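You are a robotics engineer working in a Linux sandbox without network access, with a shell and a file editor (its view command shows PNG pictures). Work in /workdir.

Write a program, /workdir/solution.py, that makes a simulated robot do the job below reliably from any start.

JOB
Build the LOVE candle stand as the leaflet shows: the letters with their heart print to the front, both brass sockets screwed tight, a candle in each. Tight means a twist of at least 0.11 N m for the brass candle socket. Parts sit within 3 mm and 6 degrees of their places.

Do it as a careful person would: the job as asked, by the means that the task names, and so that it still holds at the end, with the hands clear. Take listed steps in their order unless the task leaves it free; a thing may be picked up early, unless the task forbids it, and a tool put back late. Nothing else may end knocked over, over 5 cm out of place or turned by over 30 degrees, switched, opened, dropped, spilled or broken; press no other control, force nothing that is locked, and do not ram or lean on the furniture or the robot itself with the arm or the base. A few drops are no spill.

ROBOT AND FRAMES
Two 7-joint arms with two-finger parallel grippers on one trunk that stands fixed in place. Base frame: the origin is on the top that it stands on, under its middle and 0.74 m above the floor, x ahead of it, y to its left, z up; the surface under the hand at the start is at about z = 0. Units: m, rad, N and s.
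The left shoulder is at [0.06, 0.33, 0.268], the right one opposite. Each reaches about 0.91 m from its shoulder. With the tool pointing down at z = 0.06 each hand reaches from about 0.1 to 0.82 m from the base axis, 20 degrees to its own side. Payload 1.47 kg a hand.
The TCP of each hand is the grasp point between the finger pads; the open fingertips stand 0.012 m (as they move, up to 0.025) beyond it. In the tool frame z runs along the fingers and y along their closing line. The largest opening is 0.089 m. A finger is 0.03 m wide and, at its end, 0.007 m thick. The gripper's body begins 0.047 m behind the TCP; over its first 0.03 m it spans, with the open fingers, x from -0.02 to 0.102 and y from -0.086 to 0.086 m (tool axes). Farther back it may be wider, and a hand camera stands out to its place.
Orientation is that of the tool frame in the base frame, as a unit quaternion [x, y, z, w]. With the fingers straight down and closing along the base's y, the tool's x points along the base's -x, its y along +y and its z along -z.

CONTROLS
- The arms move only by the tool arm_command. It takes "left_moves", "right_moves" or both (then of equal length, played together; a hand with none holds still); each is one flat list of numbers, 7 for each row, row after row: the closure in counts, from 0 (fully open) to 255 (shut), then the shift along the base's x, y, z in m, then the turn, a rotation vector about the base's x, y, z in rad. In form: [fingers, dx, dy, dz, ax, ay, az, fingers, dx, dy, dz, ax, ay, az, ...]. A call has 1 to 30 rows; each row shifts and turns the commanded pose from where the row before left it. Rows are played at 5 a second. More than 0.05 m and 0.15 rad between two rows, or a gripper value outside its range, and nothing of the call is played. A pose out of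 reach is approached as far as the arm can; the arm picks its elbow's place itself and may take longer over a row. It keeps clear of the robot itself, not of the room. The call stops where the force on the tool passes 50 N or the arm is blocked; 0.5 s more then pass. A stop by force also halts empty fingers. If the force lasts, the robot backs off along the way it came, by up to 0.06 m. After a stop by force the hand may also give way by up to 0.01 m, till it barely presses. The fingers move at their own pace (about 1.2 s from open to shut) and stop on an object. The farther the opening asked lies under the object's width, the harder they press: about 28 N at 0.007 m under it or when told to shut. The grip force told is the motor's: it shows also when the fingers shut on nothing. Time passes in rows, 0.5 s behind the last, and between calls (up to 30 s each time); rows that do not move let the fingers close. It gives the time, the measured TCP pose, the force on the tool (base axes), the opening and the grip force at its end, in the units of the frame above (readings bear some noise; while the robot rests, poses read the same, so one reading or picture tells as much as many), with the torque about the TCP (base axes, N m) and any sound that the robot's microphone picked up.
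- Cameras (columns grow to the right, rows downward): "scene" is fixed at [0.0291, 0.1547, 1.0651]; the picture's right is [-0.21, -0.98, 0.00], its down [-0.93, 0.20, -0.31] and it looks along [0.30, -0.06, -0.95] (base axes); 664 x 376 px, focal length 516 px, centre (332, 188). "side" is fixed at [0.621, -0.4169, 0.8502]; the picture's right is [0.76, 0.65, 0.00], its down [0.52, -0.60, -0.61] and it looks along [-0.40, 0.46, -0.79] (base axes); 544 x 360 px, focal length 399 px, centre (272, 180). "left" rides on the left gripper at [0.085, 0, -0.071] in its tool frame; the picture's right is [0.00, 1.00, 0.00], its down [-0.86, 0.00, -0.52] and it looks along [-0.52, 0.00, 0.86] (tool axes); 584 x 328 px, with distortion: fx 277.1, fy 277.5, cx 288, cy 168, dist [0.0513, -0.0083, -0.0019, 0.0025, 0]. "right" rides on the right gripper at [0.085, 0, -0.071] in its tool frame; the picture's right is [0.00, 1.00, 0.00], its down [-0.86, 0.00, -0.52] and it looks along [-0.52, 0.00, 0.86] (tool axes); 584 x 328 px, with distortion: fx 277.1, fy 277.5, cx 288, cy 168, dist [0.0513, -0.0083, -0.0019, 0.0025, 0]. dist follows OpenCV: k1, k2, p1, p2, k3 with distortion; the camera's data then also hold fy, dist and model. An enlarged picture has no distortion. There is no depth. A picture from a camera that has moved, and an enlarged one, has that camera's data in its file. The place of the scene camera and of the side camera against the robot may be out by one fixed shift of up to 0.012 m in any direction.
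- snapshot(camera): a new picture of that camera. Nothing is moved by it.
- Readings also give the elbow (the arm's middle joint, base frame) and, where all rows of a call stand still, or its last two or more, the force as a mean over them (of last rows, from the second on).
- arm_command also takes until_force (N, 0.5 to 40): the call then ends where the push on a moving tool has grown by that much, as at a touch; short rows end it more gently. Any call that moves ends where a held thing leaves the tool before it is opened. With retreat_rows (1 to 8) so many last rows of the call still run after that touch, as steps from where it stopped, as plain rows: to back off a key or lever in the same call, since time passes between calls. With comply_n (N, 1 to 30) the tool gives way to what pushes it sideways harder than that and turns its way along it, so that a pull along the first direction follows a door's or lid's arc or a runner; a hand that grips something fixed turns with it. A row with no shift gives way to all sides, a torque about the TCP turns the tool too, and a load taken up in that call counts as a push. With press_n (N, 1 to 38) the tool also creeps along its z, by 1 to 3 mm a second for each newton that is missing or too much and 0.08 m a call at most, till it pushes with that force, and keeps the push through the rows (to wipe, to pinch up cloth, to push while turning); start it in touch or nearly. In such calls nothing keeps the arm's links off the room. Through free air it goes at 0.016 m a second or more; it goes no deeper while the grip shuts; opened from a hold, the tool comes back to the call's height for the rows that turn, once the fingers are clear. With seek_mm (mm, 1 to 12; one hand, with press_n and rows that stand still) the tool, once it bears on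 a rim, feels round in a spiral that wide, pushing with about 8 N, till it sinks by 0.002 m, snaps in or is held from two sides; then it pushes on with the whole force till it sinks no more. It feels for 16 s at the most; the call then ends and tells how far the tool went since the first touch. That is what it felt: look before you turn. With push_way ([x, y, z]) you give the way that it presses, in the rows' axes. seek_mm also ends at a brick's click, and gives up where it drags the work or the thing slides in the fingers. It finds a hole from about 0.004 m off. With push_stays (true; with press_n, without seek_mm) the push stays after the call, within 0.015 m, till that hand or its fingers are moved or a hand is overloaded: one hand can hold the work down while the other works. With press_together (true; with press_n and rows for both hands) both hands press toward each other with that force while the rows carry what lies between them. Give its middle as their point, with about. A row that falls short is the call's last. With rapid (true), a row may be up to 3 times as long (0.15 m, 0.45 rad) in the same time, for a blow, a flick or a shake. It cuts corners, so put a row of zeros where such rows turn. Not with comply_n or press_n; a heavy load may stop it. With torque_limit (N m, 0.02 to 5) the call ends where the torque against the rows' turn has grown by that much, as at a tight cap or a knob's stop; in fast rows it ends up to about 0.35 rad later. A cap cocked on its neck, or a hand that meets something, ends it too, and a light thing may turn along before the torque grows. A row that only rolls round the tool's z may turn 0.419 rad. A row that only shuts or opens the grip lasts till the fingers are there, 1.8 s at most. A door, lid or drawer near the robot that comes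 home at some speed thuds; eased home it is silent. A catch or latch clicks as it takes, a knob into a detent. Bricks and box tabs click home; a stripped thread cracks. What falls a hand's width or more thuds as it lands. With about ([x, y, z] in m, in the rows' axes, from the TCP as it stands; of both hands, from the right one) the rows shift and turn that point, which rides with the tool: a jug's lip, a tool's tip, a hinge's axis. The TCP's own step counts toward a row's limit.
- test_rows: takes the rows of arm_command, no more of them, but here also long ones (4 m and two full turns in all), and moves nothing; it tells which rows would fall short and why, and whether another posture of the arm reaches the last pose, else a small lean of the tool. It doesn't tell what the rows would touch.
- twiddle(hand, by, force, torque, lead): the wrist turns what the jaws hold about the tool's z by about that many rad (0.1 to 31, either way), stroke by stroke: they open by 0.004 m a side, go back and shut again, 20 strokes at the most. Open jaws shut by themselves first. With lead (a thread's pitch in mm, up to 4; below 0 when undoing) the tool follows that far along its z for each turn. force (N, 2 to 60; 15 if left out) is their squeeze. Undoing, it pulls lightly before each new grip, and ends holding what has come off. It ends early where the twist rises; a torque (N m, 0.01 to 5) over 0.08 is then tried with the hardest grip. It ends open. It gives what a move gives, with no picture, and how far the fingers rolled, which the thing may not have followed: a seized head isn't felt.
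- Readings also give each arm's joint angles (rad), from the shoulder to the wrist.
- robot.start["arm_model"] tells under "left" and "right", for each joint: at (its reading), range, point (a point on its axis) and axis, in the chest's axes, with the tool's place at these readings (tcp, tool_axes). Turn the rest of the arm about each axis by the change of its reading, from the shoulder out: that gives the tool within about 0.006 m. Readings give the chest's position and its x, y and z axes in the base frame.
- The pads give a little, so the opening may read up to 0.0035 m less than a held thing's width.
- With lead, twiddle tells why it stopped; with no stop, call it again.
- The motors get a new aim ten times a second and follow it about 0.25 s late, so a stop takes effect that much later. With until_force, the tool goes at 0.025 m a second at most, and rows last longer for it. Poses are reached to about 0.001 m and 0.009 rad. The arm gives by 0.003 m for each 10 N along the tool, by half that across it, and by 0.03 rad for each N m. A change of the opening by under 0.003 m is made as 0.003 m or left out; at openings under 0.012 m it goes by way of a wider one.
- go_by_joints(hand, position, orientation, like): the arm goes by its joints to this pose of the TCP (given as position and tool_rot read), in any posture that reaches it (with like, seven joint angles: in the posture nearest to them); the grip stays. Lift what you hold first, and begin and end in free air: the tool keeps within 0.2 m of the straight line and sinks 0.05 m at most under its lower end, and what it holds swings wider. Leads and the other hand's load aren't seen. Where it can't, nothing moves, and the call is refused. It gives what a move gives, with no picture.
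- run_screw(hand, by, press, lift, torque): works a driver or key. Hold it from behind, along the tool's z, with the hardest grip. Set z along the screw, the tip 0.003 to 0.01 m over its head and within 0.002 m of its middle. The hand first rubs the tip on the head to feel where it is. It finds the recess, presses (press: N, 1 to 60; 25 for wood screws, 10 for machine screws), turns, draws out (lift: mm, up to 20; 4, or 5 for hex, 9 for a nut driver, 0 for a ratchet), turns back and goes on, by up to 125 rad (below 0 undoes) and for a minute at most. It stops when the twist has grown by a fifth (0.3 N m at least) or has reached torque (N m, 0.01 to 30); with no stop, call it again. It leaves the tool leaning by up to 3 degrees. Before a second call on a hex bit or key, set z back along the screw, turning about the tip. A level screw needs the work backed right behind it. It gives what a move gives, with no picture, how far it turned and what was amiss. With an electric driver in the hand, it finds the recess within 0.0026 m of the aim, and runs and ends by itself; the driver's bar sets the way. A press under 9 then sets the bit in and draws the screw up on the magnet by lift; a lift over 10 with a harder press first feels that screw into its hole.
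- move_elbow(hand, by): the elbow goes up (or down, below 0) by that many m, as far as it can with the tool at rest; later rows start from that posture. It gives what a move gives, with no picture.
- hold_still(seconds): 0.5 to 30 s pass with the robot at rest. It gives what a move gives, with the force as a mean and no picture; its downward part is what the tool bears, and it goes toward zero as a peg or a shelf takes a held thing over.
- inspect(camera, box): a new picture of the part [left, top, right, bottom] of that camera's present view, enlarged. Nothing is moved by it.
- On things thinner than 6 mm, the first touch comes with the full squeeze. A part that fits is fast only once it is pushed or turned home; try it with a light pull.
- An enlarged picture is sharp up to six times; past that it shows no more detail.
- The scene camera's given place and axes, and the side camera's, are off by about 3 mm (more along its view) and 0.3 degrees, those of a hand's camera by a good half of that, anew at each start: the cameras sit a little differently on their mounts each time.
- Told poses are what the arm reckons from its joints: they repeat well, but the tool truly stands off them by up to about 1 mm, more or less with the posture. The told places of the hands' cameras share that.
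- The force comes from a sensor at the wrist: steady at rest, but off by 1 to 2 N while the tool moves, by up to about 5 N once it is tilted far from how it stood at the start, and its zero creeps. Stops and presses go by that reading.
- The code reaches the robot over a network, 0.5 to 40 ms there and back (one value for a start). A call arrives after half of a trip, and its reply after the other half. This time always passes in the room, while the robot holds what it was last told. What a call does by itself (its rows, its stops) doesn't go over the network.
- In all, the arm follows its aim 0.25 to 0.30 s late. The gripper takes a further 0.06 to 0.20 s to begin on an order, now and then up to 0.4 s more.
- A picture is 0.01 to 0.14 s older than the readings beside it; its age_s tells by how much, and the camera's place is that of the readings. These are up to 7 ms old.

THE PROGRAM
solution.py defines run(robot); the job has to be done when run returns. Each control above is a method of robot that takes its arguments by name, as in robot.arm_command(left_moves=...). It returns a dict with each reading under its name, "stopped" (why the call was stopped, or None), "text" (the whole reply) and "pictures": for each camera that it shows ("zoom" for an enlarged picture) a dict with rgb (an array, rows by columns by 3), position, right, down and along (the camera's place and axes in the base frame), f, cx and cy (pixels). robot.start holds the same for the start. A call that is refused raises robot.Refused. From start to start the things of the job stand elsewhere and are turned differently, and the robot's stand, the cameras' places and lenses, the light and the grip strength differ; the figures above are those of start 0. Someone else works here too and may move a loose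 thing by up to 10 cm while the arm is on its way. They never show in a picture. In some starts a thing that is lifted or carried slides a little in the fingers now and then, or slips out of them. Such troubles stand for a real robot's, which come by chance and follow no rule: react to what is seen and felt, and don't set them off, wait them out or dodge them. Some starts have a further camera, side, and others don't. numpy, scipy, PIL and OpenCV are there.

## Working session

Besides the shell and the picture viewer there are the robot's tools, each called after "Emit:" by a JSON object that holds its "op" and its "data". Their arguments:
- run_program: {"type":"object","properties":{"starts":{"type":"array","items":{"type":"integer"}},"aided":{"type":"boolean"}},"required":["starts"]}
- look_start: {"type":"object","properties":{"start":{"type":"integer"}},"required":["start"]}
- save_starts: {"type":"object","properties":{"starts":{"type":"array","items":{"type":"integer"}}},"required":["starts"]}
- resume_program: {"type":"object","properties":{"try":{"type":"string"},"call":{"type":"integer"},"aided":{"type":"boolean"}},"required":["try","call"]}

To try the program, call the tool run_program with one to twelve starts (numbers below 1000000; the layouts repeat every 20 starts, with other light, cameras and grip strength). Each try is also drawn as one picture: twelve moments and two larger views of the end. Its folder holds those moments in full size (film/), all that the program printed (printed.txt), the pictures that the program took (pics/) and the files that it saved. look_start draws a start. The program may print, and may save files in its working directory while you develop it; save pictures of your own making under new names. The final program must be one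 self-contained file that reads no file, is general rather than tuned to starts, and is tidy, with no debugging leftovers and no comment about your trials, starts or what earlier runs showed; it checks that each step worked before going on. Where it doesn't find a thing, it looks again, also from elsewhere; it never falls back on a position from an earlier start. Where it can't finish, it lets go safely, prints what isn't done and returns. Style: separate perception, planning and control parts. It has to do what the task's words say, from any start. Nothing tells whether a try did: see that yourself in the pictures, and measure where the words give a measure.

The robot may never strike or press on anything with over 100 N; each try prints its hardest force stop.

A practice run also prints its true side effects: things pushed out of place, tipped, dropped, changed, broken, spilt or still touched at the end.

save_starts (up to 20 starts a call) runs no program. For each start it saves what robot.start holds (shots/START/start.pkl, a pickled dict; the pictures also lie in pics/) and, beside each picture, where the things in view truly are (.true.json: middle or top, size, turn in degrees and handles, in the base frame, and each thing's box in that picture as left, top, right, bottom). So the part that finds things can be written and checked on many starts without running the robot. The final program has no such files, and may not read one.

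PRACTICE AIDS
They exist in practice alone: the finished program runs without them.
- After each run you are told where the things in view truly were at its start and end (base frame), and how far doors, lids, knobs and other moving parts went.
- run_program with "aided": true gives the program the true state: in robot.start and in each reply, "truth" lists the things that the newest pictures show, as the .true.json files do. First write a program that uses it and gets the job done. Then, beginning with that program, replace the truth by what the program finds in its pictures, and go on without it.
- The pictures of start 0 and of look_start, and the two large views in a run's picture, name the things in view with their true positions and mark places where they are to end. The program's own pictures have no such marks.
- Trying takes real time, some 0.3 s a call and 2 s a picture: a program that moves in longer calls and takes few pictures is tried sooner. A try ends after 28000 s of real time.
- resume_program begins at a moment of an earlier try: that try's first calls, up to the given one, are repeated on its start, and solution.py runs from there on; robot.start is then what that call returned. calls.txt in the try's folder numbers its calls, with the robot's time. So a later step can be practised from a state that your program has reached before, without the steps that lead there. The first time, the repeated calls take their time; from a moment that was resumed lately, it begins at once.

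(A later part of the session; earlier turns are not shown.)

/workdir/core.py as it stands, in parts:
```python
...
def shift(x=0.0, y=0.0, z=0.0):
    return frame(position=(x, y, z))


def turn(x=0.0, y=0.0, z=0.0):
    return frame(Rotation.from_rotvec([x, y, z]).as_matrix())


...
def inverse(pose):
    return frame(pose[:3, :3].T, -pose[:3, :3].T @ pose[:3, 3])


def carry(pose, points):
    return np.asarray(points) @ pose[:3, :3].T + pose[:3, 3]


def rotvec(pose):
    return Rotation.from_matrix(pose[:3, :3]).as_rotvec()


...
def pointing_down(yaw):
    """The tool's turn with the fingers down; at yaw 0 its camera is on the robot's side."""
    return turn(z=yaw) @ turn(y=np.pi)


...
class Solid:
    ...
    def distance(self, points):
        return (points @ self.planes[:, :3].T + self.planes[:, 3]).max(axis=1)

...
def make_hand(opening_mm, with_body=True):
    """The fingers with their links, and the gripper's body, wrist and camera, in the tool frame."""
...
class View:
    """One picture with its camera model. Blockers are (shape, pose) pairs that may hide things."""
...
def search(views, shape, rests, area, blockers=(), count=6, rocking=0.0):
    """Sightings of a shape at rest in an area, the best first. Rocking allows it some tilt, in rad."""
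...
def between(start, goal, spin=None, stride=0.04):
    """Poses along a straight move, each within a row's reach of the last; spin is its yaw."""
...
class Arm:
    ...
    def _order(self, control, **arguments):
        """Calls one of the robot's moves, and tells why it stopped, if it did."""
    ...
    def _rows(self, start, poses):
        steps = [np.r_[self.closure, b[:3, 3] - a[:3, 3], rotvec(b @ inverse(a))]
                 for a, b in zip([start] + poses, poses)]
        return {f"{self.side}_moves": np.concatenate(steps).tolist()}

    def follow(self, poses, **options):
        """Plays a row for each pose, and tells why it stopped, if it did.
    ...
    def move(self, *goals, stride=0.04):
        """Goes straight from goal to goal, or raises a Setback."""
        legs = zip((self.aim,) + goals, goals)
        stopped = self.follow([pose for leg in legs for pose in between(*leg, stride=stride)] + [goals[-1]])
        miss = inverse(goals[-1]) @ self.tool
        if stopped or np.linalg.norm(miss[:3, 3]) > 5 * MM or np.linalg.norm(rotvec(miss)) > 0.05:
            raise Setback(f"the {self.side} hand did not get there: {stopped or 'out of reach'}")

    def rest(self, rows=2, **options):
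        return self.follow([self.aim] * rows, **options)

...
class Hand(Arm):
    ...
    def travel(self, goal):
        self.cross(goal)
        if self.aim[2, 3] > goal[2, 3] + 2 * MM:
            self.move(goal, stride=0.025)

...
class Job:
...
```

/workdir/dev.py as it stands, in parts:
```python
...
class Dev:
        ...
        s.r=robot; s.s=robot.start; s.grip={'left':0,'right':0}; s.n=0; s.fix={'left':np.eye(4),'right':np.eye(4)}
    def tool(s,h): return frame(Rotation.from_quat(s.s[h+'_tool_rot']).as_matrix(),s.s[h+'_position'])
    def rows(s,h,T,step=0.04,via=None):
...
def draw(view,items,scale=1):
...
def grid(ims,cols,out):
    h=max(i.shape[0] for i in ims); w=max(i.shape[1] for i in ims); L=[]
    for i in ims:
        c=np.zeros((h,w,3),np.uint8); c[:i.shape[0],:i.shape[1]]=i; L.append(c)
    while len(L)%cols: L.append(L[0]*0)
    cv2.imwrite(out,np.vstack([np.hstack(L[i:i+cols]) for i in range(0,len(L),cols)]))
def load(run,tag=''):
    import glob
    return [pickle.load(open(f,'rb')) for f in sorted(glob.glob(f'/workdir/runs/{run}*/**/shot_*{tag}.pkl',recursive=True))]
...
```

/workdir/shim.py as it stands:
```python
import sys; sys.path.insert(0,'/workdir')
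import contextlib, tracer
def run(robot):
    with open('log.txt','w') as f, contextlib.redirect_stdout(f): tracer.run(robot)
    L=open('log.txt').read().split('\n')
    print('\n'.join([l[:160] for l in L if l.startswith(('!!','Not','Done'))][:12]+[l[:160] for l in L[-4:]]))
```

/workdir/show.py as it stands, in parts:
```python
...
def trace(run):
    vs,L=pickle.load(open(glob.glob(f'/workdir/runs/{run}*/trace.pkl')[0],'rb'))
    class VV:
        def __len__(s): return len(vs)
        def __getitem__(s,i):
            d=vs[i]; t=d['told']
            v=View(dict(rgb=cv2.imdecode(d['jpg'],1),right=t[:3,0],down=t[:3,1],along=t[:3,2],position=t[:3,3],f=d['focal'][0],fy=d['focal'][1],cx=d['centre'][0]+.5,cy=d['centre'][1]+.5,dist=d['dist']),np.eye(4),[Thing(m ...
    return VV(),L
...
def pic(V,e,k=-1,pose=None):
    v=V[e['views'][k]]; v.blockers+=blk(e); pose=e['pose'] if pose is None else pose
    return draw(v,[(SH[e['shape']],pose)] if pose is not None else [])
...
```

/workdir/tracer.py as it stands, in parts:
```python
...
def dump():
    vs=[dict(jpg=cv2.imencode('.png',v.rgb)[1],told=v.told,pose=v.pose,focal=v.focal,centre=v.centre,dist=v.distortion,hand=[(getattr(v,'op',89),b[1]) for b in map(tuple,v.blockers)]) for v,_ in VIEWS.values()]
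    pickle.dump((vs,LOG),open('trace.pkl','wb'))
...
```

```bash
cd /workdir && grep -n -B12 -A6 "other arm" runs/016_start107/log.txt | cut -c1-220 | head -80; ls runs/016_start107 runs/016_start107/film
```

```text
274- go_by_joints t568 l tool(419.5 466.4 299.3 h180) w27.9 ey0.29 j4 2.15  
275- go_by_joints t571 r tool(439.0 -170.6 299.7 h-159) w41.2 ey-0.35 j4 2.07  
276-   fit#105 candle s0.86 (439.0 -169.6 3.0 y-159.1 t0.0) d [0.1 0.3 0. ] [0. 0. 0.]
277-   fit#106 candle s0.83 (438.6 -170.1 3.0 y-159.1 t0.0) d [-0.5 -0.5  0. ] [0. 0. 0.]
278-   fit#107 candle s0.82 (438.6 -170.1 3.0 y-159.1 t0.0) d [ 0.  -0.1  0. ] [0. 0. 0.]
279- feel_down t579 r tool(438.8 -169.6 88.2 h-159) w41.2 ey-0.30 j4 2.44  False
280-   fit#108 candle s0.82 (438.4 -170.1 3.0 y-159.1 t0.0) d [-0.2 -0.   0. ] [0. 0. 0.]
281-   fit#109 candle s0.82 (438.4 -170.1 3.0 y-159.1 t0.0) d [0. 0. 0.] [0. 0. 0.]
282-    true in hand r candle [ 2.3 -0.1 25.3] est [ 0.8 -0.5 25.8] {'size': [0.021, 0.021, 0.119], 'tilt': 0}
283-   fit#110 candle s0.56 (438.6 -170.7 3.0 y-159.1 t0.0) d [0.  0.7 0. ] [0. 0. 0.]
284- take t585 r tool(437.8 -170.9 88.3 h-159) w20.7 ey-0.30 j4 2.45 load(438.6 -170.7 3.0 y-159.1 t0.0) 
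285- lift t586 r tool(438.6 -170.1 113.3 h-159) w20.7 ey-0.31 j4 2.43 load(439.4 -169.9 28.0 y-159.1 t0.0) 
286:    | right hand out of reach, approached as far as the arm can: row 18 (row 18: the arm would meet the other arm; short by 0.016 m and 0.07 rad)
287-!! SETBACK in carry_to the right hand did not get there: out of reach
288-Setback: the right hand did not get there: out of reach.
289- withdraw t591 l tool(420.5 465.6 300.1 h180) w27.9 ey0.29 j4 2.16  
290- feel_down t604 r tool(419.2 133.9 93.9 h-135) w20.7 ey-0.17 j4 1.71 load(419.8 134.1 8.6 y-135.1 t0.2) False
291- feel_down t606 r tool(419.9 134.3 88.9 h-135) w20.7 ey-0.17 j4 1.71 load(420.6 134.8 3.6 y-135.1 t0.0) True
292- let_go t610 r tool(419.3 133.8 162.7 h-135) w36.5 ey-0.19 j4 1.64  
--
343-   fit#136 candle s0.68 (425.6 -258.8 3.0 y-162.7 t0.0) d [-0.2 -0.1  0. ] [0. 0. 0.]
344- feel_down t693 r tool(425.2 -259.3 88.5 h-163) w40.9 ey-0.33 j4 2.58  False
345-   fit#137 candle s0.67 (425.5 -259.3 3.0 y-162.7 t0.0) d [-0.1 -0.5  0. ] [0. 0. 0.]
346-   fit#138 candle s0.68 (425.4 -259.3 3.0 y-162.7 t0.0) d [-0.1 -0.2  0. ] [0. 0. 0.]
347-    true in hand r candle [ 0.7 -0.1 25.6] est [ 0.1  0.1 26.1] {'size': [0.021, 0.021, 0.119], 'tilt': 0}
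348-   fit#139 candle s0.45 (425.5 -259.6 3.0 y-162.7 t0.1) d [0.  0.2 0. ] [-0.1 -0.  -0. ]
349- take t694 r tool(425.3 -259.4 88.6 h-163) w20.7 ey-0.33 j4 2.58 load(425.5 -259.6 3.0 y-162.7 t0.1) 
350- lift t696 r tool(426.0 -259.2 113.3 h-163) w20.7 ey-0.34 j4 2.56 load(426.2 -259.4 27.7 y-162.7 t0.1) 
351-    true in hand r candle [ 0.9 -0.5 31.2] est [ 0.1  0.3 26.1] {'size': [0.021, 0.021, 0.119], 'tilt': 0}
352-   fit#140 candle s0.41 (215.3 182.9 145.6 y-51.8 t0.2) d [ 0.  -0.1  0. ] [-0.2  0.  -0. ]
353-    true in hand r candle [ 0.2  0.3 31.2] est [ 0.1  0.3 26.1] {'size': [0.021, 0.021, 0.119], 'tilt': 0}
354-   fit#141 stand s1.00 (306.8 66.0 27.0 y-51.7 t0.0) d [-1.1  1.1  0. ] [0.  0.  0.2]
355:    | right hand out of reach, approached as far as the arm can: row 4 (row 4: the arm would meet the other arm; short by 0.007 m and 0.0 rad)
356-!! SETBACK in carry_to the right hand did not get there: out of reach
357-Setback: the right hand did not get there: out of reach.
358- withdraw t703 l tool(420.2 465.2 299.6 h-180) w88.3 ey0.31 j4 2.16  
359- feel_down t715 r tool(200.9 -7.4 94.6 h-90) w20.7 ey-0.32 j4 2.64 load(200.4 -7.4 9.0 y-89.8 t0.4) False
360- feel_down t716 r tool(200.9 -7.2 93.9 h-90) w20.7 ey-0.32 j4 2.64 load(200.4 -7.2 8.3 y-89.8 t0.4) True
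361- let_go t720 r tool(201.0 -7.9 167.7 h-90) w36.9 ey-0.36 j4 2.55  
--
464-   fit#183 candle s0.71 (199.9 -5.8 0.0 y-117.6 t0.0) d [1.  1.7 0. ] [0. 0. 0.]
465- feel_down t914 r tool(199.0 -6.3 84.3 h-117) w40.9 ey-0.31 j4 2.65  False
466-   fit#184 candle s0.70 (199.4 -6.4 0.0 y-117.6 t0.0) d [-0.4 -0.3  0. ] [0. 0. 0.]
467-   fit#185 candle s0.62 (198.9 -7.3 0.0 y-117.6 t0.0) d [0.  0.2 0. ] [0. 0. 0.]
468-    true in hand r candle [-1.3  0.2 25. ] est [-1.  -0.6 25.5] {'size': [0.021, 0.021, 0.119], 'tilt': 0}
469-   fit#186 candle s0.62 (199.5 -6.4 0.0 y-117.6 t0.2) d [-0.   0.4 -0. ] [ 0.2 -0.  -0. ]
470- take t919 r tool(200.3 -5.8 85.0 h-117) w20.7 ey-0.31 j4 2.65 load(199.5 -6.4 0.0 y-117.6 t0.2) 
471- lift t921 r tool(200.1 -6.1 109.5 h-117) w20.7 ey-0.32 j4 2.63 load(199.3 -6.7 24.5 y-117.6 t0.2) 
472-    true in hand r candle [-0.7 -0.1 25.4] est [-1.  -0.3 25.5] {'size': [0.021, 0.021, 0.119], 'tilt': 0}
473-   fit#187 candle s0.66 (214.5 182.1 100.4 y-52.2 t0.1) d [-0.  -0.6 -0. ] [0.1 0.  0. ]
474-    true in hand r candle [-0.7 -0.1 25.4] est [-1.  -0.9 25.5] {'size': [0.021, 0.021, 0.119], 'tilt': 0}
475-   fit#188 stand s0.93 (306.6 65.7 27.0 y-51.6 t0.0) d [-1.1  0.7  0. ] [0.  0.  0.2]
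476:    | right hand out of reach, approached as far as the arm can: row 1 (row 1: the arm would meet the other arm; short by 0.004 m and 0.0 rad)
477- feel_down t926 r tool(214.3 183.4 186.5 h-52) w20.7 ey-0.22 j4 1.85 load(214.3 182.1 101.5 y-51.7 t0.1) False
478- carry_to t926 r tool(214.3 183.4 186.5 h-52) w20.7 ey-0.22 j4 1.85 load(214.3 182.1 101.5 y-51.7 t0.1) 
479-    true in hand r candle [-0.8  0.1 25.5] est [-1.  -0.9 25.5] {'size': [0.021, 0.021, 0.119], 'tilt': 0}
480-    true in hand r candle [-0.8  0.1 25.5] est [-1.  -0.9 25.5] {'size': [0.021, 0.021, 0.119], 'tilt': 0}
481-   fit#189 candle s0.57 (214.4 182.2 101.5 y-51.7 t0.1) d [ 0.   0.1 -0. ] [-0.  0. -0.]
482-   fit#190 stand s0.91 (307.0 65.6 27.0 y-51.6 t0.0) d [ 0.4 -0.1  0. ] [0.  0.  0.1]
483:    | right hand out of reach, approached as far as the arm can: row 1 (row 1: the arm would meet the other arm; short by 0.046 m and 0.0 rad)
484- feel_down t938 r tool(214.3 183.5 186.5 h-52) w20.7 ey-0.22 j4 1.85 load(214.4 182.3 101.5 y-51.7 t0.1) False
485-!! SETBACK in lower the candle by the L meets nothing where its seat should be
486-Setback: the candle by the L meets nothing where its seat should be.
487- withdraw t938 l tool(420.1 465.1 299.6 h-180) w88.3 ey0.32 j4 2.16  
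488- feel_down t950 r tool(200.8 -6.6 94.3 h-135) w20.7 ey-0.31 j4 2.64 load(200.0 -6.5 9.3 y-135.0 t0.3) False
489- feel_down t952 r tool(201.0 -6.2 84.8 h-135) w20.7 ey-0.31 j4 2.65 load(200.2 -6.2 -0.2 y-135.0 t0.3) True
--
589- go_by_joints t1136 l tool(420.1 464.9 300.0 h-180) w88.3 ey0.29 j4 2.16  
590-!! swing none -1.0 [ 0.42 -0.33  0.3 ] [ 0.12 -0.4  -0.11  2.23 -0.04  1.32  0.03] -> [ 0.2  -0.01  0.09] [ 1.17 -0.13 -0.01  2.65 -0.    0.62 -0.12]
591-   fit#231 candle s0.89 (200.4 -7.1 0.6 y-106.6 t0.0) d [0.2 0.4 0. ] [0. 0. 0.]
592-   fit#232 candle s0.74 (200.6 -6.2 0.6 y-106.6 t0.0) d [0.2 1.  0. ] [0. 0. 0.]
593-   fit#233 candle s0.75 (200.7 -6.1 0.6 y-106.6 t0.0) d [0.3 1.3 0. ] [0. 0. 0.]
594- feel_down t1151 r tool(200.7 -6.3 85.2 h-107) w40.9 ey-0.31 j4 2.65  False
595-   fit#234 candle s0.73 (200.7 -6.3 0.6 y-106.6 t0.0) d [ 0.1 -0.1  0. ] [0. 0. 0.]
596-   fit#235 candle s0.75 (200.5 -6.9 0.6 y-106.6 t0.0) d [0.3 0.8 0. ] [0. 0. 0.]
597-    true in hand r candle [-0.6  0.5 25.3] est [ 0.  -0.  25.2] {'size': [0.021, 0.021, 0.119], 'tilt': 0}
598-   fit#236 candle s0.64 (200.7 -6.3 0.6 y-106.6 t0.3) d [-0.  -0.4  0. ] [-0.3  0.  -0. ]
599- take t1152 r tool(200.7 -6.4 85.3 h-107) w20.7 ey-0.31 j4 2.65 load(200.7 -6.3 0.6 y-106.6 t0.3) 
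600- lift t1154 r tool(200.1 -6.0 110.4 h-107) w20.7 ey-0.32 j4 2.62 load(200.1 -5.9 25.7 y-106.6 t0.3) 
601:    | right hand out of reach, approached as far as the arm can: row 9 (row 9: the arm would meet the other arm; short by 0.017 m and 0.087 rad)
runs/016_start107:
calls.txt
film
film.png
log.txt
pics
printed.txt
solution.py
trace.pkl

runs/016_start107/film:
00_0s.png
01_48s.png
02_102s.png
03_148s.png
04_237s.png
05_362s.png
06_552s.png
07_701s.png
08_866s.png
09_974s.png
10_1195s.png
11_1456s.png
```

```bash
cd /workdir && sed -n 595,612p runs/016_start107/log.txt | cut -c1-200; cat > solution.py <<'EOF'
import sys; sys.path.insert(0,'/workdir')
from core import *
import re, pickle
def run(robot):
    job=Job(robot); L,R=job.hands; out=[]
    L.travel(shift(0.42,0.46,0.30)@pointing_down(np.pi)); R.travel(shift(0.42,-0.46,0.30)@pointing_down(np.pi))
    n=0
    for H in (R,L):
        s=H.outward
        H.travel(shift(0.35,0.05*s,0.30)@pointing_down(np.pi))
        for name,c,dirs in (('other',(0.06,-0.33*s),(0,0.6*s,1.2*s)),('pole',(0,0),(0,0.7*s,-0.5*s)),('own',(0.06,0.33*s),(-1.0*s,-0.5*s))):
            for a in dirs:
                for z in (0.04,0.1,0.2,0.3):
                    for dh in (0,1.57,3.14):
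                        u=np.array([np.cos(a),np.sin(a),0]); h=a+dh
                        P=[shift(*(np.r_[c,z]+u*d))@pointing_down(h) for d in np.arange(0.32,0.06,-0.01)]
                        try: r=robot.test_rows(**H._rows(H.aim,P))
                        except robot.Refused as e: print('refused',e); continue
                        t=r['text']
                        if n<3: print(t); n+=1
                        out.append((H.side,name,a,z,dh,P,t))
        H.travel(shift(0.42,0.46*s,0.30)@pointing_down(np.pi))
    pickle.dump(out,open('out.pkl','wb'))
EOF
```

```text
   fit#234 candle s0.73 (200.7 -6.3 0.6 y-106.6 t0.0) d [ 0.1 -0.1  0. ] [0. 0. 0.]
   fit#235 candle s0.75 (200.5 -6.9 0.6 y-106.6 t0.0) d [0.3 0.8 0. ] [0. 0. 0.]
    true in hand r candle [-0.6  0.5 25.3] est [ 0.  -0.  25.2] {'size': [0.021, 0.021, 0.119], 'tilt': 0}
   fit#236 candle s0.64 (200.7 -6.3 0.6 y-106.6 t0.3) d [-0.  -0.4  0. ] [-0.3  0.  -0. ]
 take t1152 r tool(200.7 -6.4 85.3 h-107) w20.7 ey-0.31 j4 2.65 load(200.7 -6.3 0.6 y-106.6 t0.3) 
 lift t1154 r tool(200.1 -6.0 110.4 h-107) w20.7 ey-0.32 j4 2.62 load(200.1 -5.9 25.7 y-106.6 t0.3) 
    | right hand out of reach, approached as far as the arm can: row 9 (row 9: the arm would meet the other arm; short by 0.017 m and 0.087 rad)
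!! SETBACK in carry_to the right hand did not get there: out of reach
Setback: the right hand did not get there: out of reach.
 withdraw t1156 l tool(420.3 464.7 300.1 h-180) w88.3 ey0.29 j4 2.16  
 feel_down t1169 r tool(200.2 -7.8 94.9 h-135) w20.7 ey-0.31 j4 2.65 load(200.4 -7.4 10.2 y-134.7 t0.3) False
 feel_down t1171 r tool(200.4 -7.6 85.2 h-135) w20.7 ey-0.31 j4 2.66 load(200.6 -7.2 0.5 y-134.7 t0.3) True
 let_go t1175 r tool(199.7 -8.4 159.8 h-135) w36.5 ey-0.35 j4 2.57  
 set_down t1175 r tool(199.7 -8.4 159.8 h-135) w36.5 ey-0.35 j4 2.57  
 withdraw t1175 r tool(199.7 -8.4 159.8 h-135) w36.5 ey-0.35 j4 2.57  
 go_by_joints t1181 r tool(419.8 -334.6 299.8 h180) w88.7 ey-0.35 j4 2.23  
 go_by_joints t1183 l tool(450.4 99.8 299.7 h-152) w88.3 ey0.32 j4 1.94  
 go_by_joints t1186 l tool(420.0 465.5 300.4 h-180) w88.3 ey0.29 j4 2.15  
```

Emit:
{"op": "run_program", "data": {"starts": [0]}}

```text
start 0: the program ran to its end; ended at 28 s after 200 calls; force stops 0; side effects: none; picture: runs/019_start0/film.png
truly, at the start (base frame, m): letter stand middle [0.326, 0.118, 0.017], turned -79.0 degrees; block letter l middle [0.403, 0.401, 0.045], turned -85.0 degrees; block letter o middle [0.294, 0.39, 0.045], turned -85.0 degrees; block letter v middle [0.394, 0.501, 0.045], turned -85.0 degrees; block letter e middle [0.284, 0.491, 0.045], turned -85.0 degrees; battery taper candle middle [0.43, -0.219, 0.063], turned -123.0 degrees; battery taper candle middle [0.381, -0.295, 0.063], turned -123.0 degrees; brass candle socket middle [0.35, -0.168, 0.032], turned -123.0 degrees; brass candle socket middle [0.301, -0.243, 0.032], turned -123.0 degrees; letter board middle [0.344, 0.446, 0.008], turned -85.0 degrees; candle board middle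 [0.363, -0.23, 0.008], turned -123.0 degrees; leaflet middle [0.618, 0.061, 0.133], turned -92.0 degrees
truly, at the end (base frame, m): letter stand middle [0.326, 0.118, 0.017], turned -79.0 degrees; block letter l middle [0.403, 0.401, 0.045], turned -85.0 degrees; block letter o middle [0.294, 0.39, 0.045], turned -85.0 degrees; block letter v middle [0.394, 0.501, 0.045], turned -85.0 degrees; block letter e middle [0.284, 0.491, 0.045], turned -85.0 degrees; battery taper candle middle [0.43, -0.219, 0.063], turned -123.0 degrees; battery taper candle middle [0.381, -0.295, 0.063], turned -123.0 degrees; brass candle socket middle [0.35, -0.168, 0.032], turned -123.0 degrees; brass candle socket middle [0.301, -0.243, 0.032], turned -123.0 degrees; letter board middle [0.344, 0.446, 0.008], turned -85.0 degrees; candle board middle [0.363, -0.23, 0.008], turned -123.0 degrees
right hand would fall short: row 1, 2, 16, 17, 18, 19, 20, 21, 22, 23, 24, 25, 26 (row 1: the arm is stretched; short by 0.009 m and 0.052 rad; no clear posture reaches the last pose from here)
right hand would fall short: row 1, 2, 18, 19, 20, 21, 22, 23, 24, 25, 26 (row 1: the arm is stretched; short by 0.011 m and 0.035 rad; no clear posture reaches the last pose from here)
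right hand would fall short: row 1, 2, 21, 22, 23, 24, 25, 26 (row 1: the arm is stretched; short by 0.012 m and 0.0 rad; no clear posture reaches the last pose from here)
```

```bash
cd /workdir && cp shim.py solution.py && cat > t_self.py <<'EOF'
from core import *
import pickle,re
out=pickle.load(open('runs/019_start0/out.pkl','rb'))
hand=make_hand(89)
for side,name,a,z,dh,P,t in out:
    m=re.search(r'row ([\d, ]+)\((.*?);',t)
    if not m: print(side,name,a,z,dh,'none',t[:50]); continue
    rows=[int(x) for x in m.group(1).replace(',',' ').split()]
    k=rows[-1]
    while k-1 in rows: k-=1
    T=P[k-1]; s=1 if side=='left' else -1
    c={'other':(0.06,-0.33*s),'pole':(0,0),'own':(0.06,0.33*s)}[name]
    ax=np.array([(c[0],c[1],h) for h in np.arange(0,0.33,0.01)]); loc=carry(inverse(T),ax)
    d=[so.distance(loc).min() for so in hand.solids]
    print(side[0],name,f'a{a:.1f} z{z} dh{dh} tcp-d {np.linalg.norm(T[:2,3]-c):.2f} model {min(d):.3f} #{np.argmin(d)}',m.group(2)[:45] if rows[0]==k else '')
EOF
python t_self.py | awk '{print}' | head -200 | cut -c1-110 | grep -v own | grep "^r"
```

```text
r other a0.0 z0.04 dh0 tcp-d 0.17 model 0.045 #6 
r other a0.0 z0.04 dh1.57 tcp-d 0.15 model 0.043 #3 
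r other a0.0 z0.04 dh3.14 tcp-d 0.12 model 0.060 #7 
r other a0.0 z0.1 dh0 tcp-d 0.17 model 0.045 #6 
r other a0.0 z0.1 dh1.57 tcp-d 0.15 model 0.043 #3 
r other a0.0 z0.1 dh3.14 tcp-d 0.12 model 0.060 #7 
r other a0.0 z0.2 dh0 tcp-d 0.17 model 0.045 #6 
r other a0.0 z0.2 dh1.57 tcp-d 0.16 model 0.048 #3 
r other a0.0 z0.2 dh3.14 tcp-d 0.12 model 0.060 #7 
r other a0.0 z0.3 dh0 tcp-d 0.32 model 0.195 #6 row 1: the arm is stretched
r other a0.0 z0.3 dh1.57 tcp-d 0.32 model 0.233 #4 row 1: the arm is stretched
r other a0.0 z0.3 dh3.14 tcp-d 0.32 model 0.258 #7 row 1: the arm is stretched
r other a-0.6 z0.04 dh0 tcp-d 0.17 model 0.045 #6 row 16: the arm would meet the robot's body
r other a-0.6 z0.04 dh1.57 tcp-d 0.15 model 0.043 #3 row 18: the arm would meet the robot's body
r other a-0.6 z0.04 dh3.14 tcp-d 0.12 model 0.060 #7 row 21: the arm would meet the robot's body
r other a-0.6 z0.1 dh0 tcp-d 0.17 model 0.045 #6 row 16: the arm would meet the other arm
r other a-0.6 z0.1 dh1.57 tcp-d 0.15 model 0.043 #3 row 18: the arm would meet the robot's body
r other a-0.6 z0.1 dh3.14 tcp-d 0.12 model 0.060 #7 row 21: the arm would meet the other arm
r other a-0.6 z0.2 dh0 tcp-d 0.17 model 0.045 #6 row 16: the arm would meet the other arm
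r other a-0.6 z0.2 dh1.57 tcp-d 0.15 model 0.043 #3 row 18: the arm would meet the robot's body
r other a-0.6 z0.2 dh3.14 tcp-d 0.12 model 0.060 #7 row 21: the arm would meet the other arm
r other a-0.6 z0.3 dh0 tcp-d 0.10 model 0.038 #6 row 23: the arm would meet the other arm
r other a-0.6 z0.3 dh1.57 tcp-d 0.14 model 0.053 #4 row 19: the arm would meet the robot's body
r other a-0.6 z0.3 dh3.14 tcp-d 0.07 model 0.050 #4 row 26: the arm would meet the other arm
r other a-1.2 z0.04 dh0 tcp-d 0.16 model 0.035 #6 row 17: the arm would meet the robot's body
r other a-1.2 z0.04 dh1.57 tcp-d 0.32 model 0.157 #3 row 1: the arm would meet the robot's body
r other a-1.2 z0.04 dh3.14 tcp-d 0.11 model 0.050 #7 row 22: the arm would meet the other arm
r other a-1.2 z0.1 dh0 tcp-d 0.17 model 0.045 #6 row 16: the arm would meet the other arm
r other a-1.2 z0.1 dh1.57 tcp-d 0.32 model 0.158 #3 row 1: the arm would meet the robot's body
r other a-1.2 z0.1 dh3.14 tcp-d 0.11 model 0.050 #7 row 22: the arm would meet the other arm
r other a-1.2 z0.2 dh0 tcp-d 0.18 model 0.055 #6 row 15: the arm would meet the other arm
r other a-1.2 z0.2 dh1.57 tcp-d 0.32 model 0.196 #3 row 1: the arm would meet the robot's body
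r other a-1.2 z0.2 dh3.14 tcp-d 0.13 model 0.069 #7 row 20: the arm would meet the other arm
r other a-1.2 z0.3 dh0 tcp-d 0.12 model 0.038 #6 row 21: the arm would meet the other arm
r other a-1.2 z0.3 dh1.57 tcp-d 0.32 model 0.233 #4 row 1: the arm would meet the robot's body
r other a-1.2 z0.3 dh3.14 tcp-d 0.10 model 0.060 #5 row 23: the arm would meet the other arm
r pole a0.0 z0.04 dh0 tcp-d 0.11 model -0.015 #6 row 22: the arm would meet the robot's body
r pole a0.0 z0.04 dh1.57 tcp-d 0.10 model 0.008 #3 row 23: the arm would meet the robot's body
right pole 0 0.04 3.14 none every row is in reach
r pole a0.0 z0.1 dh0 tcp-d 0.10 model -0.025 #6 row 23: the arm would meet the robot's body
r pole a0.0 z0.1 dh1.57 tcp-d 0.08 model -0.007 #4 row 25: the arm would meet the robot's body
right pole 0 0.1 3.14 none every row is in reach
r pole a0.0 z0.2 dh0 tcp-d 0.07 model -0.010 #6 row 26: the arm would meet the robot's body
right pole 0 0.2 1.57 none every row is in reach
right pole 0 0.2 3.14 none every row is in reach
right pole 0 0.3 0 none every row is in reach
right pole 0 0.3 1.57 none every row is in reach
right pole 0 0.3 3.14 none every row is in reach
r pole a-0.7 z0.04 dh0 tcp-d 0.11 model -0.015 #6 row 22: the arm would meet the robot's body
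r pole a-0.7 z0.04 dh1.57 tcp-d 0.19 model 0.069 #3 row 14: the arm would meet the robot's body
right pole -0.7 0.04 3.14 none every row is in reach
r pole a-0.7 z0.1 dh0 tcp-d 0.10 model -0.025 #6 row 23: the arm would meet the robot's body
r pole a-0.7 z0.1 dh1.57 tcp-d 0.08 model -0.007 #4 row 25: the arm would meet the robot's body
right pole -0.7 0.1 3.14 none every row is in reach
right pole -0.7 0.2 0 none every row is in reach
right pole -0.7 0.2 1.57 none every row is in reach
right pole -0.7 0.2 3.14 none every row is in reach
right pole -0.7 0.3 0 none every row is in reach
right pole -0.7 0.3 1.57 none every row is in reach
right pole -0.7 0.3 3.14 none every row is in reach
r pole a0.5 z0.04 dh0 tcp-d 0.32 model 0.195 #6 row 1: the arm would meet the robot's body
r pole a0.5 z0.04 dh1.57 tcp-d 0.10 model 0.008 #3 row 23: the arm would meet the robot's body
right pole 0.5 0.04 3.14 none every row is in reach
r pole a0.5 z0.1 dh0 tcp-d 0.32 model 0.195 #6 row 1: the arm would meet the robot's body
r pole a0.5 z0.1 dh1.57 tcp-d 0.08 model -0.007 #4 row 25: the arm would meet the robot's body
right pole 0.5 0.1 3.14 none every row is in reach
r pole a0.5 z0.2 dh0 tcp-d 0.32 model 0.195 #6 row 1: the arm would meet the robot's body
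right pole 0.5 0.2 1.57 none every row is in reach
right pole 0.5 0.2 3.14 none every row is in reach
r pole a0.5 z0.3 dh0 tcp-d 0.32 model 0.195 #6 row 1: the arm would meet the robot's body
right pole 0.5 0.3 1.57 none every row is in reach
right pole 0.5 0.3 3.14 none every row is in reach
```

```bash
cd /workdir && grep -n -B22 -A12 "does not show" runs/016_start102/log.txt | cut -c1-200 | head -60; cat show.py
```

```text
51-    true in hand e socket [-0.5  0.3 15.3] est [-0.3  0.8 15.3] {'size': [0.03, 0.03, 0.034], 'tilt': 0}
52-   fit#16 socket s0.88 (294.0 -413.9 14.8 y144.8 t0.3) d [0.1 0.2 0.2] [-0.1  0.3 -0. ]
53- take t98 r tool(294.6 -413.1 47.3 h145) w29.1 ey-0.22 j4 2.98 load(294.0 -413.9 14.8 y144.8 t0.3) 
54- lift t100 r tool(294.8 -413.8 72.7 h145) w29.1 ey-0.19 j4 2.96 load(294.0 -414.7 40.2 y144.8 t0.4) 
55-    true in hand e socket [-0.3  0.2 14.9] est [-0.2  1.  15.5] {'size': [0.03, 0.03, 0.034], 'tilt': 0}
56-   fit#17 socket s0.29 (174.0 87.4 176.5 y-0.4 t0.1) d [-0.2 -0.4 -0.1] [-0.1 -0.   0. ]
57-   fit#18 socket s0.33 (173.3 87.4 178.4 y-0.4 t0.9) d [ 0.1 -0.2  0.9] [ 0.2  0.8 -0. ]
58-   fit#19 socket s0.38 (174.0 87.8 177.2 y-0.4 t1.2) d [-0.7  0.2  0.1] [0.1 1.1 0. ]
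59-   fit#20 socket s0.34 (174.1 88.5 175.5 y-0.4 t1.1) d [ 0.3  0.5 -0.1] [-0.5 -1.  -0. ]
60-   fit#21 socket s0.28 (174.3 87.8 174.4 y-0.4 t0.3) d [-0.3  0.1 -1.1] [ 0.1 -0.3  0. ]
61-   fit#22 socket s0.34 (173.7 87.7 171.1 y-0.4 t0.4) d [0.4 0.1 0.2] [ 0.1 -0.5 -0. ]
62-   fit#23 socket s0.37 (174.4 88.6 169.6 y-0.4 t0.5) d [-0.2  0.8 -0.2] [-0.1 -0.6 -0. ]
63-   fit#24 socket s0.40 (174.4 88.8 167.6 y-0.4 t0.8) d [-0.   0.8 -0.2] [-0.4 -0.8 -0. ]
64-   fit#25 socket s0.39 (174.0 88.5 165.3 y-0.4 t0.1) d [-0.2  0.7  0.1] [-0.1 -0.  -0. ]
65-   fit#26 socket s0.35 (174.1 88.5 163.8 y-0.4 t0.8) d [ 0.4  0.7 -0.4] [-0.  -0.9 -0. ]
66-   fit#27 socket s0.31 (174.0 88.1 161.8 y-0.4 t0.2) d [-0.3  0.3 -0.4] [-0.1  0.2  0. ]
67-   fit#28 socket s0.26 (173.3 88.5 159.9 y-0.4 t0.2) d [ 0.4  0.7 -0.5] [-0.1  0.1 -0. ]
68-   fit#29 socket s0.35 (172.9 88.4 156.5 y-0.4 t0.3) d [0.8 0.4 0.8] [-0.3  0.1 -0. ]
69-   fit#30 socket s0.32 (173.8 88.2 155.4 y-0.4 t0.2) d [ 0.2  0.3 -0. ] [-0.2 -0.2 -0. ]
70-   fit#31 socket s0.26 (174.3 88.2 153.4 y-0.4 t0.3) d [-0.3  0.2  0. ] [-0.2 -0.1  0. ]
71-   fit#32 socket s0.21 (173.8 88.2 151.5 y-0.4 t0.3) d [ 0.3  0.3 -0.2] [-0.2 -0.3 -0. ]
72-   fit#33 socket s0.26 (173.0 88.4 149.9 y-0.4 t0.5) d [ 0.4  0.5 -0.5] [-0.2  0.4 -0. ]
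73:!! SETBACK in carry_to the socket does not show in the fingers
74:Setback: the socket does not show in the fingers.
75- withdraw t108 l tool(419.6 369.8 300.4 h-180) w88.8 ey0.34 j4 2.23  
76- feel_down t125 r tool(379.0 38.4 42.1 h-135) w29.1 ey-0.11 j4 2.10 load(379.5 37.5 9.6 y-135.1 t0.1) False
77- feel_down t127 r tool(379.2 38.6 32.4 h-135) w29.1 ey-0.11 j4 2.10 load(379.7 37.7 -0.1 y-135.1 t0.1) True
78- let_go t130 r tool(378.9 38.6 74.1 h-135) w45.2 ey-0.13 j4 2.10  
79- set_down t130 r tool(378.9 38.6 74.1 h-135) w45.2 ey-0.13 j4 2.10  
80- withdraw t130 r tool(378.9 38.6 74.1 h-135) w45.2 ey-0.13 j4 2.10  
81- go_by_joints t136 r tool(419.7 -430.8 299.8 h180) w88.8 ey-0.29 j4 2.19  
82- go_by_joints t138 l tool(450.2 99.8 300.5 h-151) w88.8 ey0.32 j4 1.93  
83- go_by_joints t140 l tool(419.6 369.8 300.1 h-180) w88.8 ey0.34 j4 2.23  
84- go_by_joints t143 r tool(450.1 -99.9 300.4 h152) w88.8 ey-0.32 j4 1.93  
85- go_by_joints t145 r tool(419.8 -430.9 300.2 h-180) w88.8 ey-0.29 j4 2.19  
86-   search#34 stand 2s s0.86(267.4 -31.1 27.0 y-51.6 t0.0) s0.59(231.5 14.1 27.0 y-51.5 t0.0) s0.54(303.2 -76.3 27.0 y-51.6 t0.0)
import sys,glob
from dev import *
SH={s.name:s for s in [STAND,LEAFLET,SOCKET,CANDLE,*BOARDS,*LETTERS.values()]}
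def trace(run):
    vs,L=pickle.load(open(glob.glob(f'/workdir/runs/{run}*/trace.pkl')[0],'rb'))
    class VV:
        def __len__(s): return len(vs)
        def __getitem__(s,i):
            d=vs[i]; t=d['told']
            v=View(dict(rgb=cv2.imdecode(d['jpg'],1),right=t[:3,0],down=t[:3,1],along=t[:3,2],position=t[:3,3],f=d['focal'][0],fy=d['focal'][1],cx=d['centre'][0]+.5,cy=d['centre'][1]+.5,dist=d['dist']),np.eye(4),[Thing(make_hand(o,False),p) for o,p in d['hand']]); v.pose=d['pose']; return v
    return VV(),L
def blk(e): return [Thing(SH[n],p) for n,p in e['blockers']]
def pic(V,e,k=-1,pose=None):
    v=V[e['views'][k]]; v.blockers+=blk(e); pose=e['pose'] if pose is None else pose
    return draw(v,[(SH[e['shape']],pose)] if pose is not None else [])
if __name__=='__main__':
    ims=[]
    for a in sys.argv[1:]:
        if 'start' in a: V,L=trace(a); continue
        if a[0]=='v': im=draw(V[int(a[1:])],[]); cv2.putText(im,a,(4,16),0,.55,(255,0,0),2); ims.append(im); continue
        e=L[int(a)]
        for k in (range(len(e['views'])) if e['kind']=='search' else [-1]):
            im=pic(V,e,k); cv2.putText(im,f"{a} {e['shape']}",(4,16),0,.55,(255,0,0),2); ims.append(im)
    grid(ims,3 if len(ims)>4 else 2,'tmp/a.png')
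```

```bash
cd /workdir && python - <<'EOF'
from show import *
V,L=trace('016_start102')
e=L[17]; k=e['views'][0]
a=draw(V[k],[]); b=pic(V,e); c=pic(V,L[16]); d=draw(V[L[16]['views'][0]],[])
grid([a,b,d,c],2,'tmp/a.png')
EOF
```

```text
(no output)
```

View /workdir/tmp/a.png

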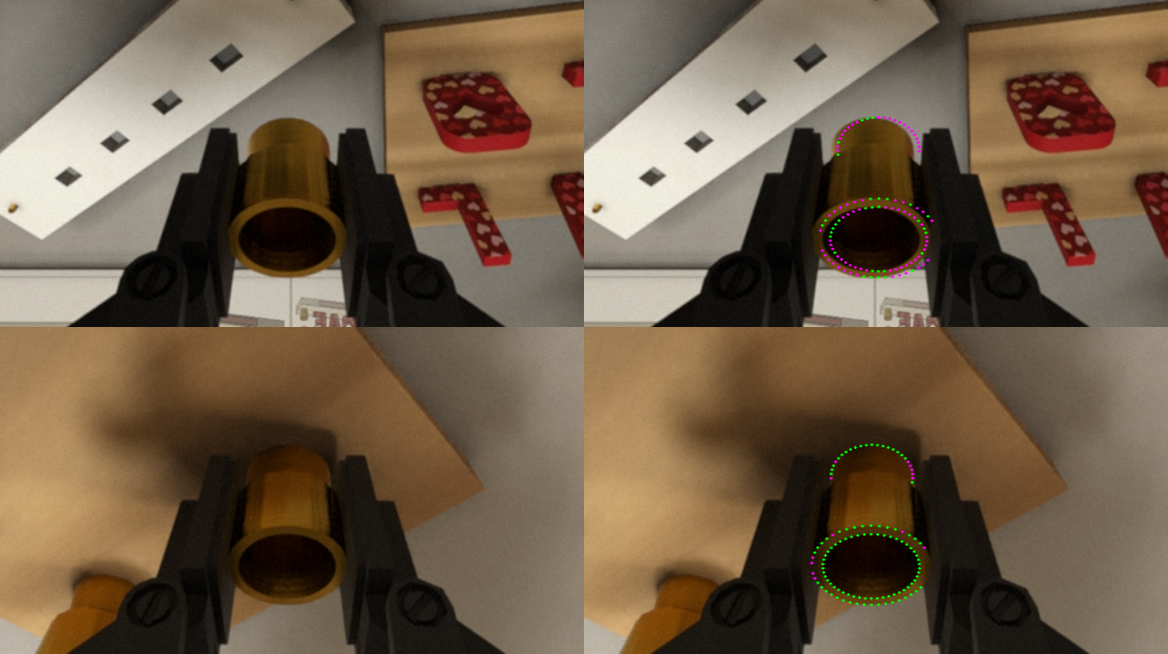

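```bash
cd /workdir && python - <<'EOF'
from show import *
np.set_printoptions(precision=2,suppress=True,linewidth=200)
vs,L=pickle.load(open('runs/016_start102/trace.pkl','rb'))
for i in (15,16,17):
    d=vs[L[i]['views'][-1]]; T=d['hand'][0][1]; M=inverse(T)@d['told']
    print(i,M[:3,3]*1e3,rotvec(M)*1e3,'mount err',(inverse(d['told'])@d['pose'])[:3,3]*1e3, d['centre'],d['focal'])
    for P in (L[i]['guess'],L[i]['pose']): print('   ',(inverse(T)@P)[:3,3]*1e3, rotvec(inverse(T)@P@turn(y=np.pi))*1e3, (inverse(d['pose'])@P)[:3,3]*1e3)
D=[]
for d in vs:
    if d['hand']:
        M=inverse(d['hand'][0][1])@d['told']; D.append(np.r_[M[:3,3]*1e3,carry(inverse(M),(0,0,0))*1e3])
D=np.array(D); print(np.median(D,0)); print(np.sort(np.abs(D-np.median(D,0))[:,3:].max(1)))
EOF
sed -n 40,52p runs/016_start102/calls.txt | cut -c1-200
```

```text
15 [ 85.19   0.94 -70.3 ] [-425.83 -424.31 1530.21] mount err [0.75 0.58 0.67] [293.6 -51.5] [887.7 887.7]
    [-0.92 -0.17 32.3 ] [ 0.   -0.    2.82] [ -2.1   20.12 131.66]
    [-0.88 -0.2  32.3 ] [ 0.   -0.    2.82] [ -2.12  20.09 131.64]
16 [ 85.39   0.88 -70.2 ] [-425.21 -423.23 1528.44] mount err [0.75 0.58 0.67] [290.7  88.2] [418.7 418.7]
    [-0.33  0.76 32.3 ] [ 0.   -0.    0.91] [ -1.25  19.96 131.36]
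    [-0.07  0.99 32.54] [-1.83  5.1   0.84] [ -1.01  19.61 131.43]
17 [ 85.32  -1.05 -70.14] [-424.46 -427.31 1527.83] mount err [0.75 0.58 0.67] [290.7  88.2] [418.7 418.7]
    [-0.07  0.99 32.54] [-1.83  5.1   0.84] [  1.28  19.29 131.38]
    [-0.24  0.69 32.43] [-3.9   4.87  0.96] [  0.97  19.49 131.37]
[ 85.07   0.82 -71.67  -0.79  35.95 105.24]
[0.3  0.36 0.4  0.44 0.46 0.46 0.47 0.52 0.55 0.57 0.63 0.64 0.65 0.68 0.7  0.7  0.72 0.75 0.76 0.76 0.79 0.8  0.83 0.84 0.88 0.89 0.91 1.04 1.05 1.06 1.08 1.12 1.16 1.2  1.2  1.21 1.26 1.29 1.31
 1.32 1.35 1.39 1.39 1.41 1.42 1.42 1.45 1.48 1.52 1.59 1.6  1.6  1.64 1.7  1.9  1.92 1.97 2.14]
40 57.2 s inspect
41 59.4 s go_by_joints
42 59.4 s inspect
43 60.6 s inspect
44 60.6 s inspect
45 61.9 s arm_command
46 63.3 s go_by_joints
47 64.1 s arm_command
48 65.7 s go_by_joints
49 67.0 s arm_command
50 67.0 s inspect
51 69.2 s go_by_joints
52 69.2 s inspect
```

```bash
cd /workdir && cat > solution.py <<'EOF'
import sys; sys.path.insert(0,'/workdir')
from core import *
np.set_printoptions(precision=2,suppress=True,linewidth=200)
def run(robot):
    job=Job(robot); L,R=job.hands
    def rep(tag,H):
        T0=H.tool; r=robot.inspect(camera=H.side,box=[100,50,400,220]); v=View(r['pictures']['zoom'])
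        d=inverse(H.mount)@inverse(T0)@v.told
        has=H.side+'_position' in r
        print(tag,'keys' ,len(r),has,'cam vs last tool',d[:3,3]*1e3,rotvec(d)*1e3,'aim',(inverse(H.aim)@T0)[:3,3]*1e3, (np.array(r[H.side+'_position'])-T0[:3,3])*1e3 if has else '',r['pictures']['zoom'].get('age_s'))
    rep('start',R); rep('start',L)
    print(list(robot.inspect(camera='left',box=[100,50,400,220]).keys()))
    for k,goal in enumerate((shift(0.3,-0.4,0.2)@pointing_down(2.5),shift(0.18,0.08,0.2)@pointing_down(0),shift(0.4,-0.2,0.2)@pointing_down(3.0))):
        R.follow(between(R.aim,goal,stride=0.03)+[goal]); rep('moved',R); rep('again',R)
        for j in range(3): R.rest(1); rep('rest',R)
    R.travel(shift(0.4,-0.4,0.3)@pointing_down(3.0)); rep('joints',R); R.rest(1); rep('rest',R)
    L.move(shift(0.36,0.2,0.25)@pointing_down(0.5)) if 0 else None
    L.travel(shift(0.25,0.1,0.2)@pointing_down(np.pi))
    for by in (-0.03,-0.03,0.02,0.1,0.1):
        T=L.tool; e=L.elbow
        try: s=L._order(robot.move_elbow,hand='left',by=by)
        except Setback as x: s=x
        print(by,s,e,L.elbow,(L.tool-T)[:3,3]*1e3,L.joints,L.readings['time_s'],L.readings['text'].split('\n')[0][:150])
EOF
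```

```text
(no output)
```

Emit:
{"op": "run_program", "data": {"starts": [0], "aided": true}}

```text
start 0: the program ran to its end; ended at 40 s after 42 calls; force stops 0; side effects: none; picture: runs/020_start0/film.png
truly, at the start (base frame, m): letter stand middle [0.326, 0.118, 0.017], turned -79.0 degrees; block letter l middle [0.403, 0.401, 0.045], turned -85.0 degrees; block letter o middle [0.294, 0.39, 0.045], turned -85.0 degrees; block letter v middle [0.394, 0.501, 0.045], turned -85.0 degrees; block letter e middle [0.284, 0.491, 0.045], turned -85.0 degrees; battery taper candle middle [0.43, -0.219, 0.063], turned -123.0 degrees; battery taper candle middle [0.381, -0.295, 0.063], turned -123.0 degrees; brass candle socket middle [0.35, -0.168, 0.032], turned -123.0 degrees; brass candle socket middle [0.301, -0.243, 0.032], turned -123.0 degrees; letter board middle [0.344, 0.446, 0.008], turned -85.0 degrees; candle board middle [0.363, -0.23, 0.008], turned -123.0 degrees; leaflet middle [0.618, 0.061, 0.133], turned -92.0 degrees
truly, at the end (base frame, m): letter stand middle [0.326, 0.118, 0.017], turned -79.0 degrees; block letter l middle [0.403, 0.401, 0.045], turned -85.0 degrees; block letter o middle [0.294, 0.39, 0.045], turned -85.0 degrees; block letter v middle [0.394, 0.501, 0.045], turned -85.0 degrees; block letter e middle [0.284, 0.491, 0.045], turned -85.0 degrees; battery taper candle middle [0.43, -0.219, 0.063], turned -123.0 degrees; battery taper candle middle [0.393, -0.284, 0.063], turned -127.0 degrees; brass candle socket middle [0.35, -0.168, 0.032], turned -123.0 degrees; brass candle socket middle [0.301, -0.243, 0.032], turned -123.0 degrees; candle board middle [0.363, -0.23, 0.008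], turned -123.0 degrees; leaflet middle [0.618, 0.061, 0.133], turned -92.0 degrees; letter board middle [0.344, 0.446, 0.008], turned -85.0 degrees
 0.023
['stopped', 'text', '1.94 times; it has an f, cx and cy of its own', 'truth', 'pictures']
moved keys 5 False cam vs last tool [-0.88 -0.22 -0.22] [-1.16  3.49  1.57] aim [0. 0. 0.]  0.021
again keys 5 False cam vs last tool [-0.88 -0.25 -0.36] [-1.16  3.5   1.68] aim [0. 0. 0.]  0.041
rest keys 5 False cam vs last tool [-1.1  -0.17 -0.31] [-1.02  3.32  1.5 ] aim [ 0.35  0.   -0.35]  0.019
rest keys 5 False cam vs last tool [-1.   -0.17 -0.31] [-1.1   3.35  1.45] aim [ 0.25  0.   -0.24]  0.021
rest keys 5 False cam vs last tool [-1.   -0.17 -0.31] [-1.13  3.35  1.45] aim [ 0.17  0.   -0.17]  0.022
moved keys 5 False cam vs last tool [-0.29  0.2   0.24] [-0.11  1.97  1.09] aim [ 0.56 -0.28 -0.21]  0.028
again keys 5 False cam vs last tool [-0.39  0.29  0.29] [-0.22  2.08  1.28] aim [ 0.56 -0.28 -0.21]  0.025
rest keys 5 False cam vs last tool [-0.14 -0.09 -0.05] [ 0.26 -0.97  0.11] aim [ 0.18 -0.34 -0.15]  0.026
rest keys 5 False cam vs last tool [-0.14 -0.    0.  ] [ 0.22 -1.04  0.21] aim [ 0.13 -0.23 -0.1 ]  0.028
rest keys 5 False cam vs last tool [-0.14 -0.    0.  ] [ 0.22 -1.04  0.21] aim [ 0.09 -0.16 -0.07]  0.029
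moved keys 5 False cam vs last tool [-1.06 -0.49 -0.17] [-0.25  2.11  1.86] aim [0. 0. 0.]  0.031
again keys 5 False cam vs last tool [-0.99 -0.33 -0.19] [0.14 1.8  1.76] aim [0. 0. 0.]  0.018
rest keys 5 False cam vs last tool [-0.98 -0.68 -0.28] [-2.07  2.42  2.22] aim [-0.07  0.27 -0.07]  0.02
rest keys 5 False cam vs last tool [-0.98 -0.68 -0.28] [-2.26  2.45  2.49] aim [-0.05  0.19 -0.05]  0.031
rest keys 5 False cam vs last tool [-0.98 -0.68 -0.28] [-2.26  2.45  2.49] aim [-0.04  0.13 -0.03]  0.032
joints keys 5 False cam vs last tool [-1.38 -1.06 -0.4 ] [-3.2   3.62  0.54] aim [-1.23 -0.18 -0.35]  0.023
rest keys 5 False cam vs last tool [-1.29 -1.05 -0.39] [-3.24  2.82  1.57] aim [-0.87 -0.19 -0.24]  0.034
-0.03 None [-0.09  0.35  0.53] [-0.13  0.29  0.49] [0.1 0.  0.1] [-0.02 -0.82  0.77  2.61  0.57  1.24  0.37] 35.8 time_s: 35.8
-0.03 None [-0.13  0.29  0.49] [-0.15  0.25  0.47] [-0.2 -0.9 -0.3] [-0.16 -0.94  0.87  2.59  0.69  1.33  0.26] 36.8 time_s: 36.8
0.02 None [-0.15  0.25  0.47] [-0.14  0.28  0.49] [0. 0. 0.] [-0.07 -0.86  0.81  2.6   0.62  1.28  0.33] 37.7 time_s: 37.7
0.1 None [-0.14  0.28  0.49] [-0.03  0.41  0.54] [0.2 0.  0. ] [ 0.78 -0.58  0.09  2.64  0.06  1.07  0.83] 39.3 time_s: 39.3
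0.1 None [-0.03  0.41  0.54] [-0.03  0.41  0.54] [ 0.  -0.1  0.3] [ 0.78 -0.58  0.09  2.64  0.06  1.07  0.83] 40.2 time_s: 40.2
```

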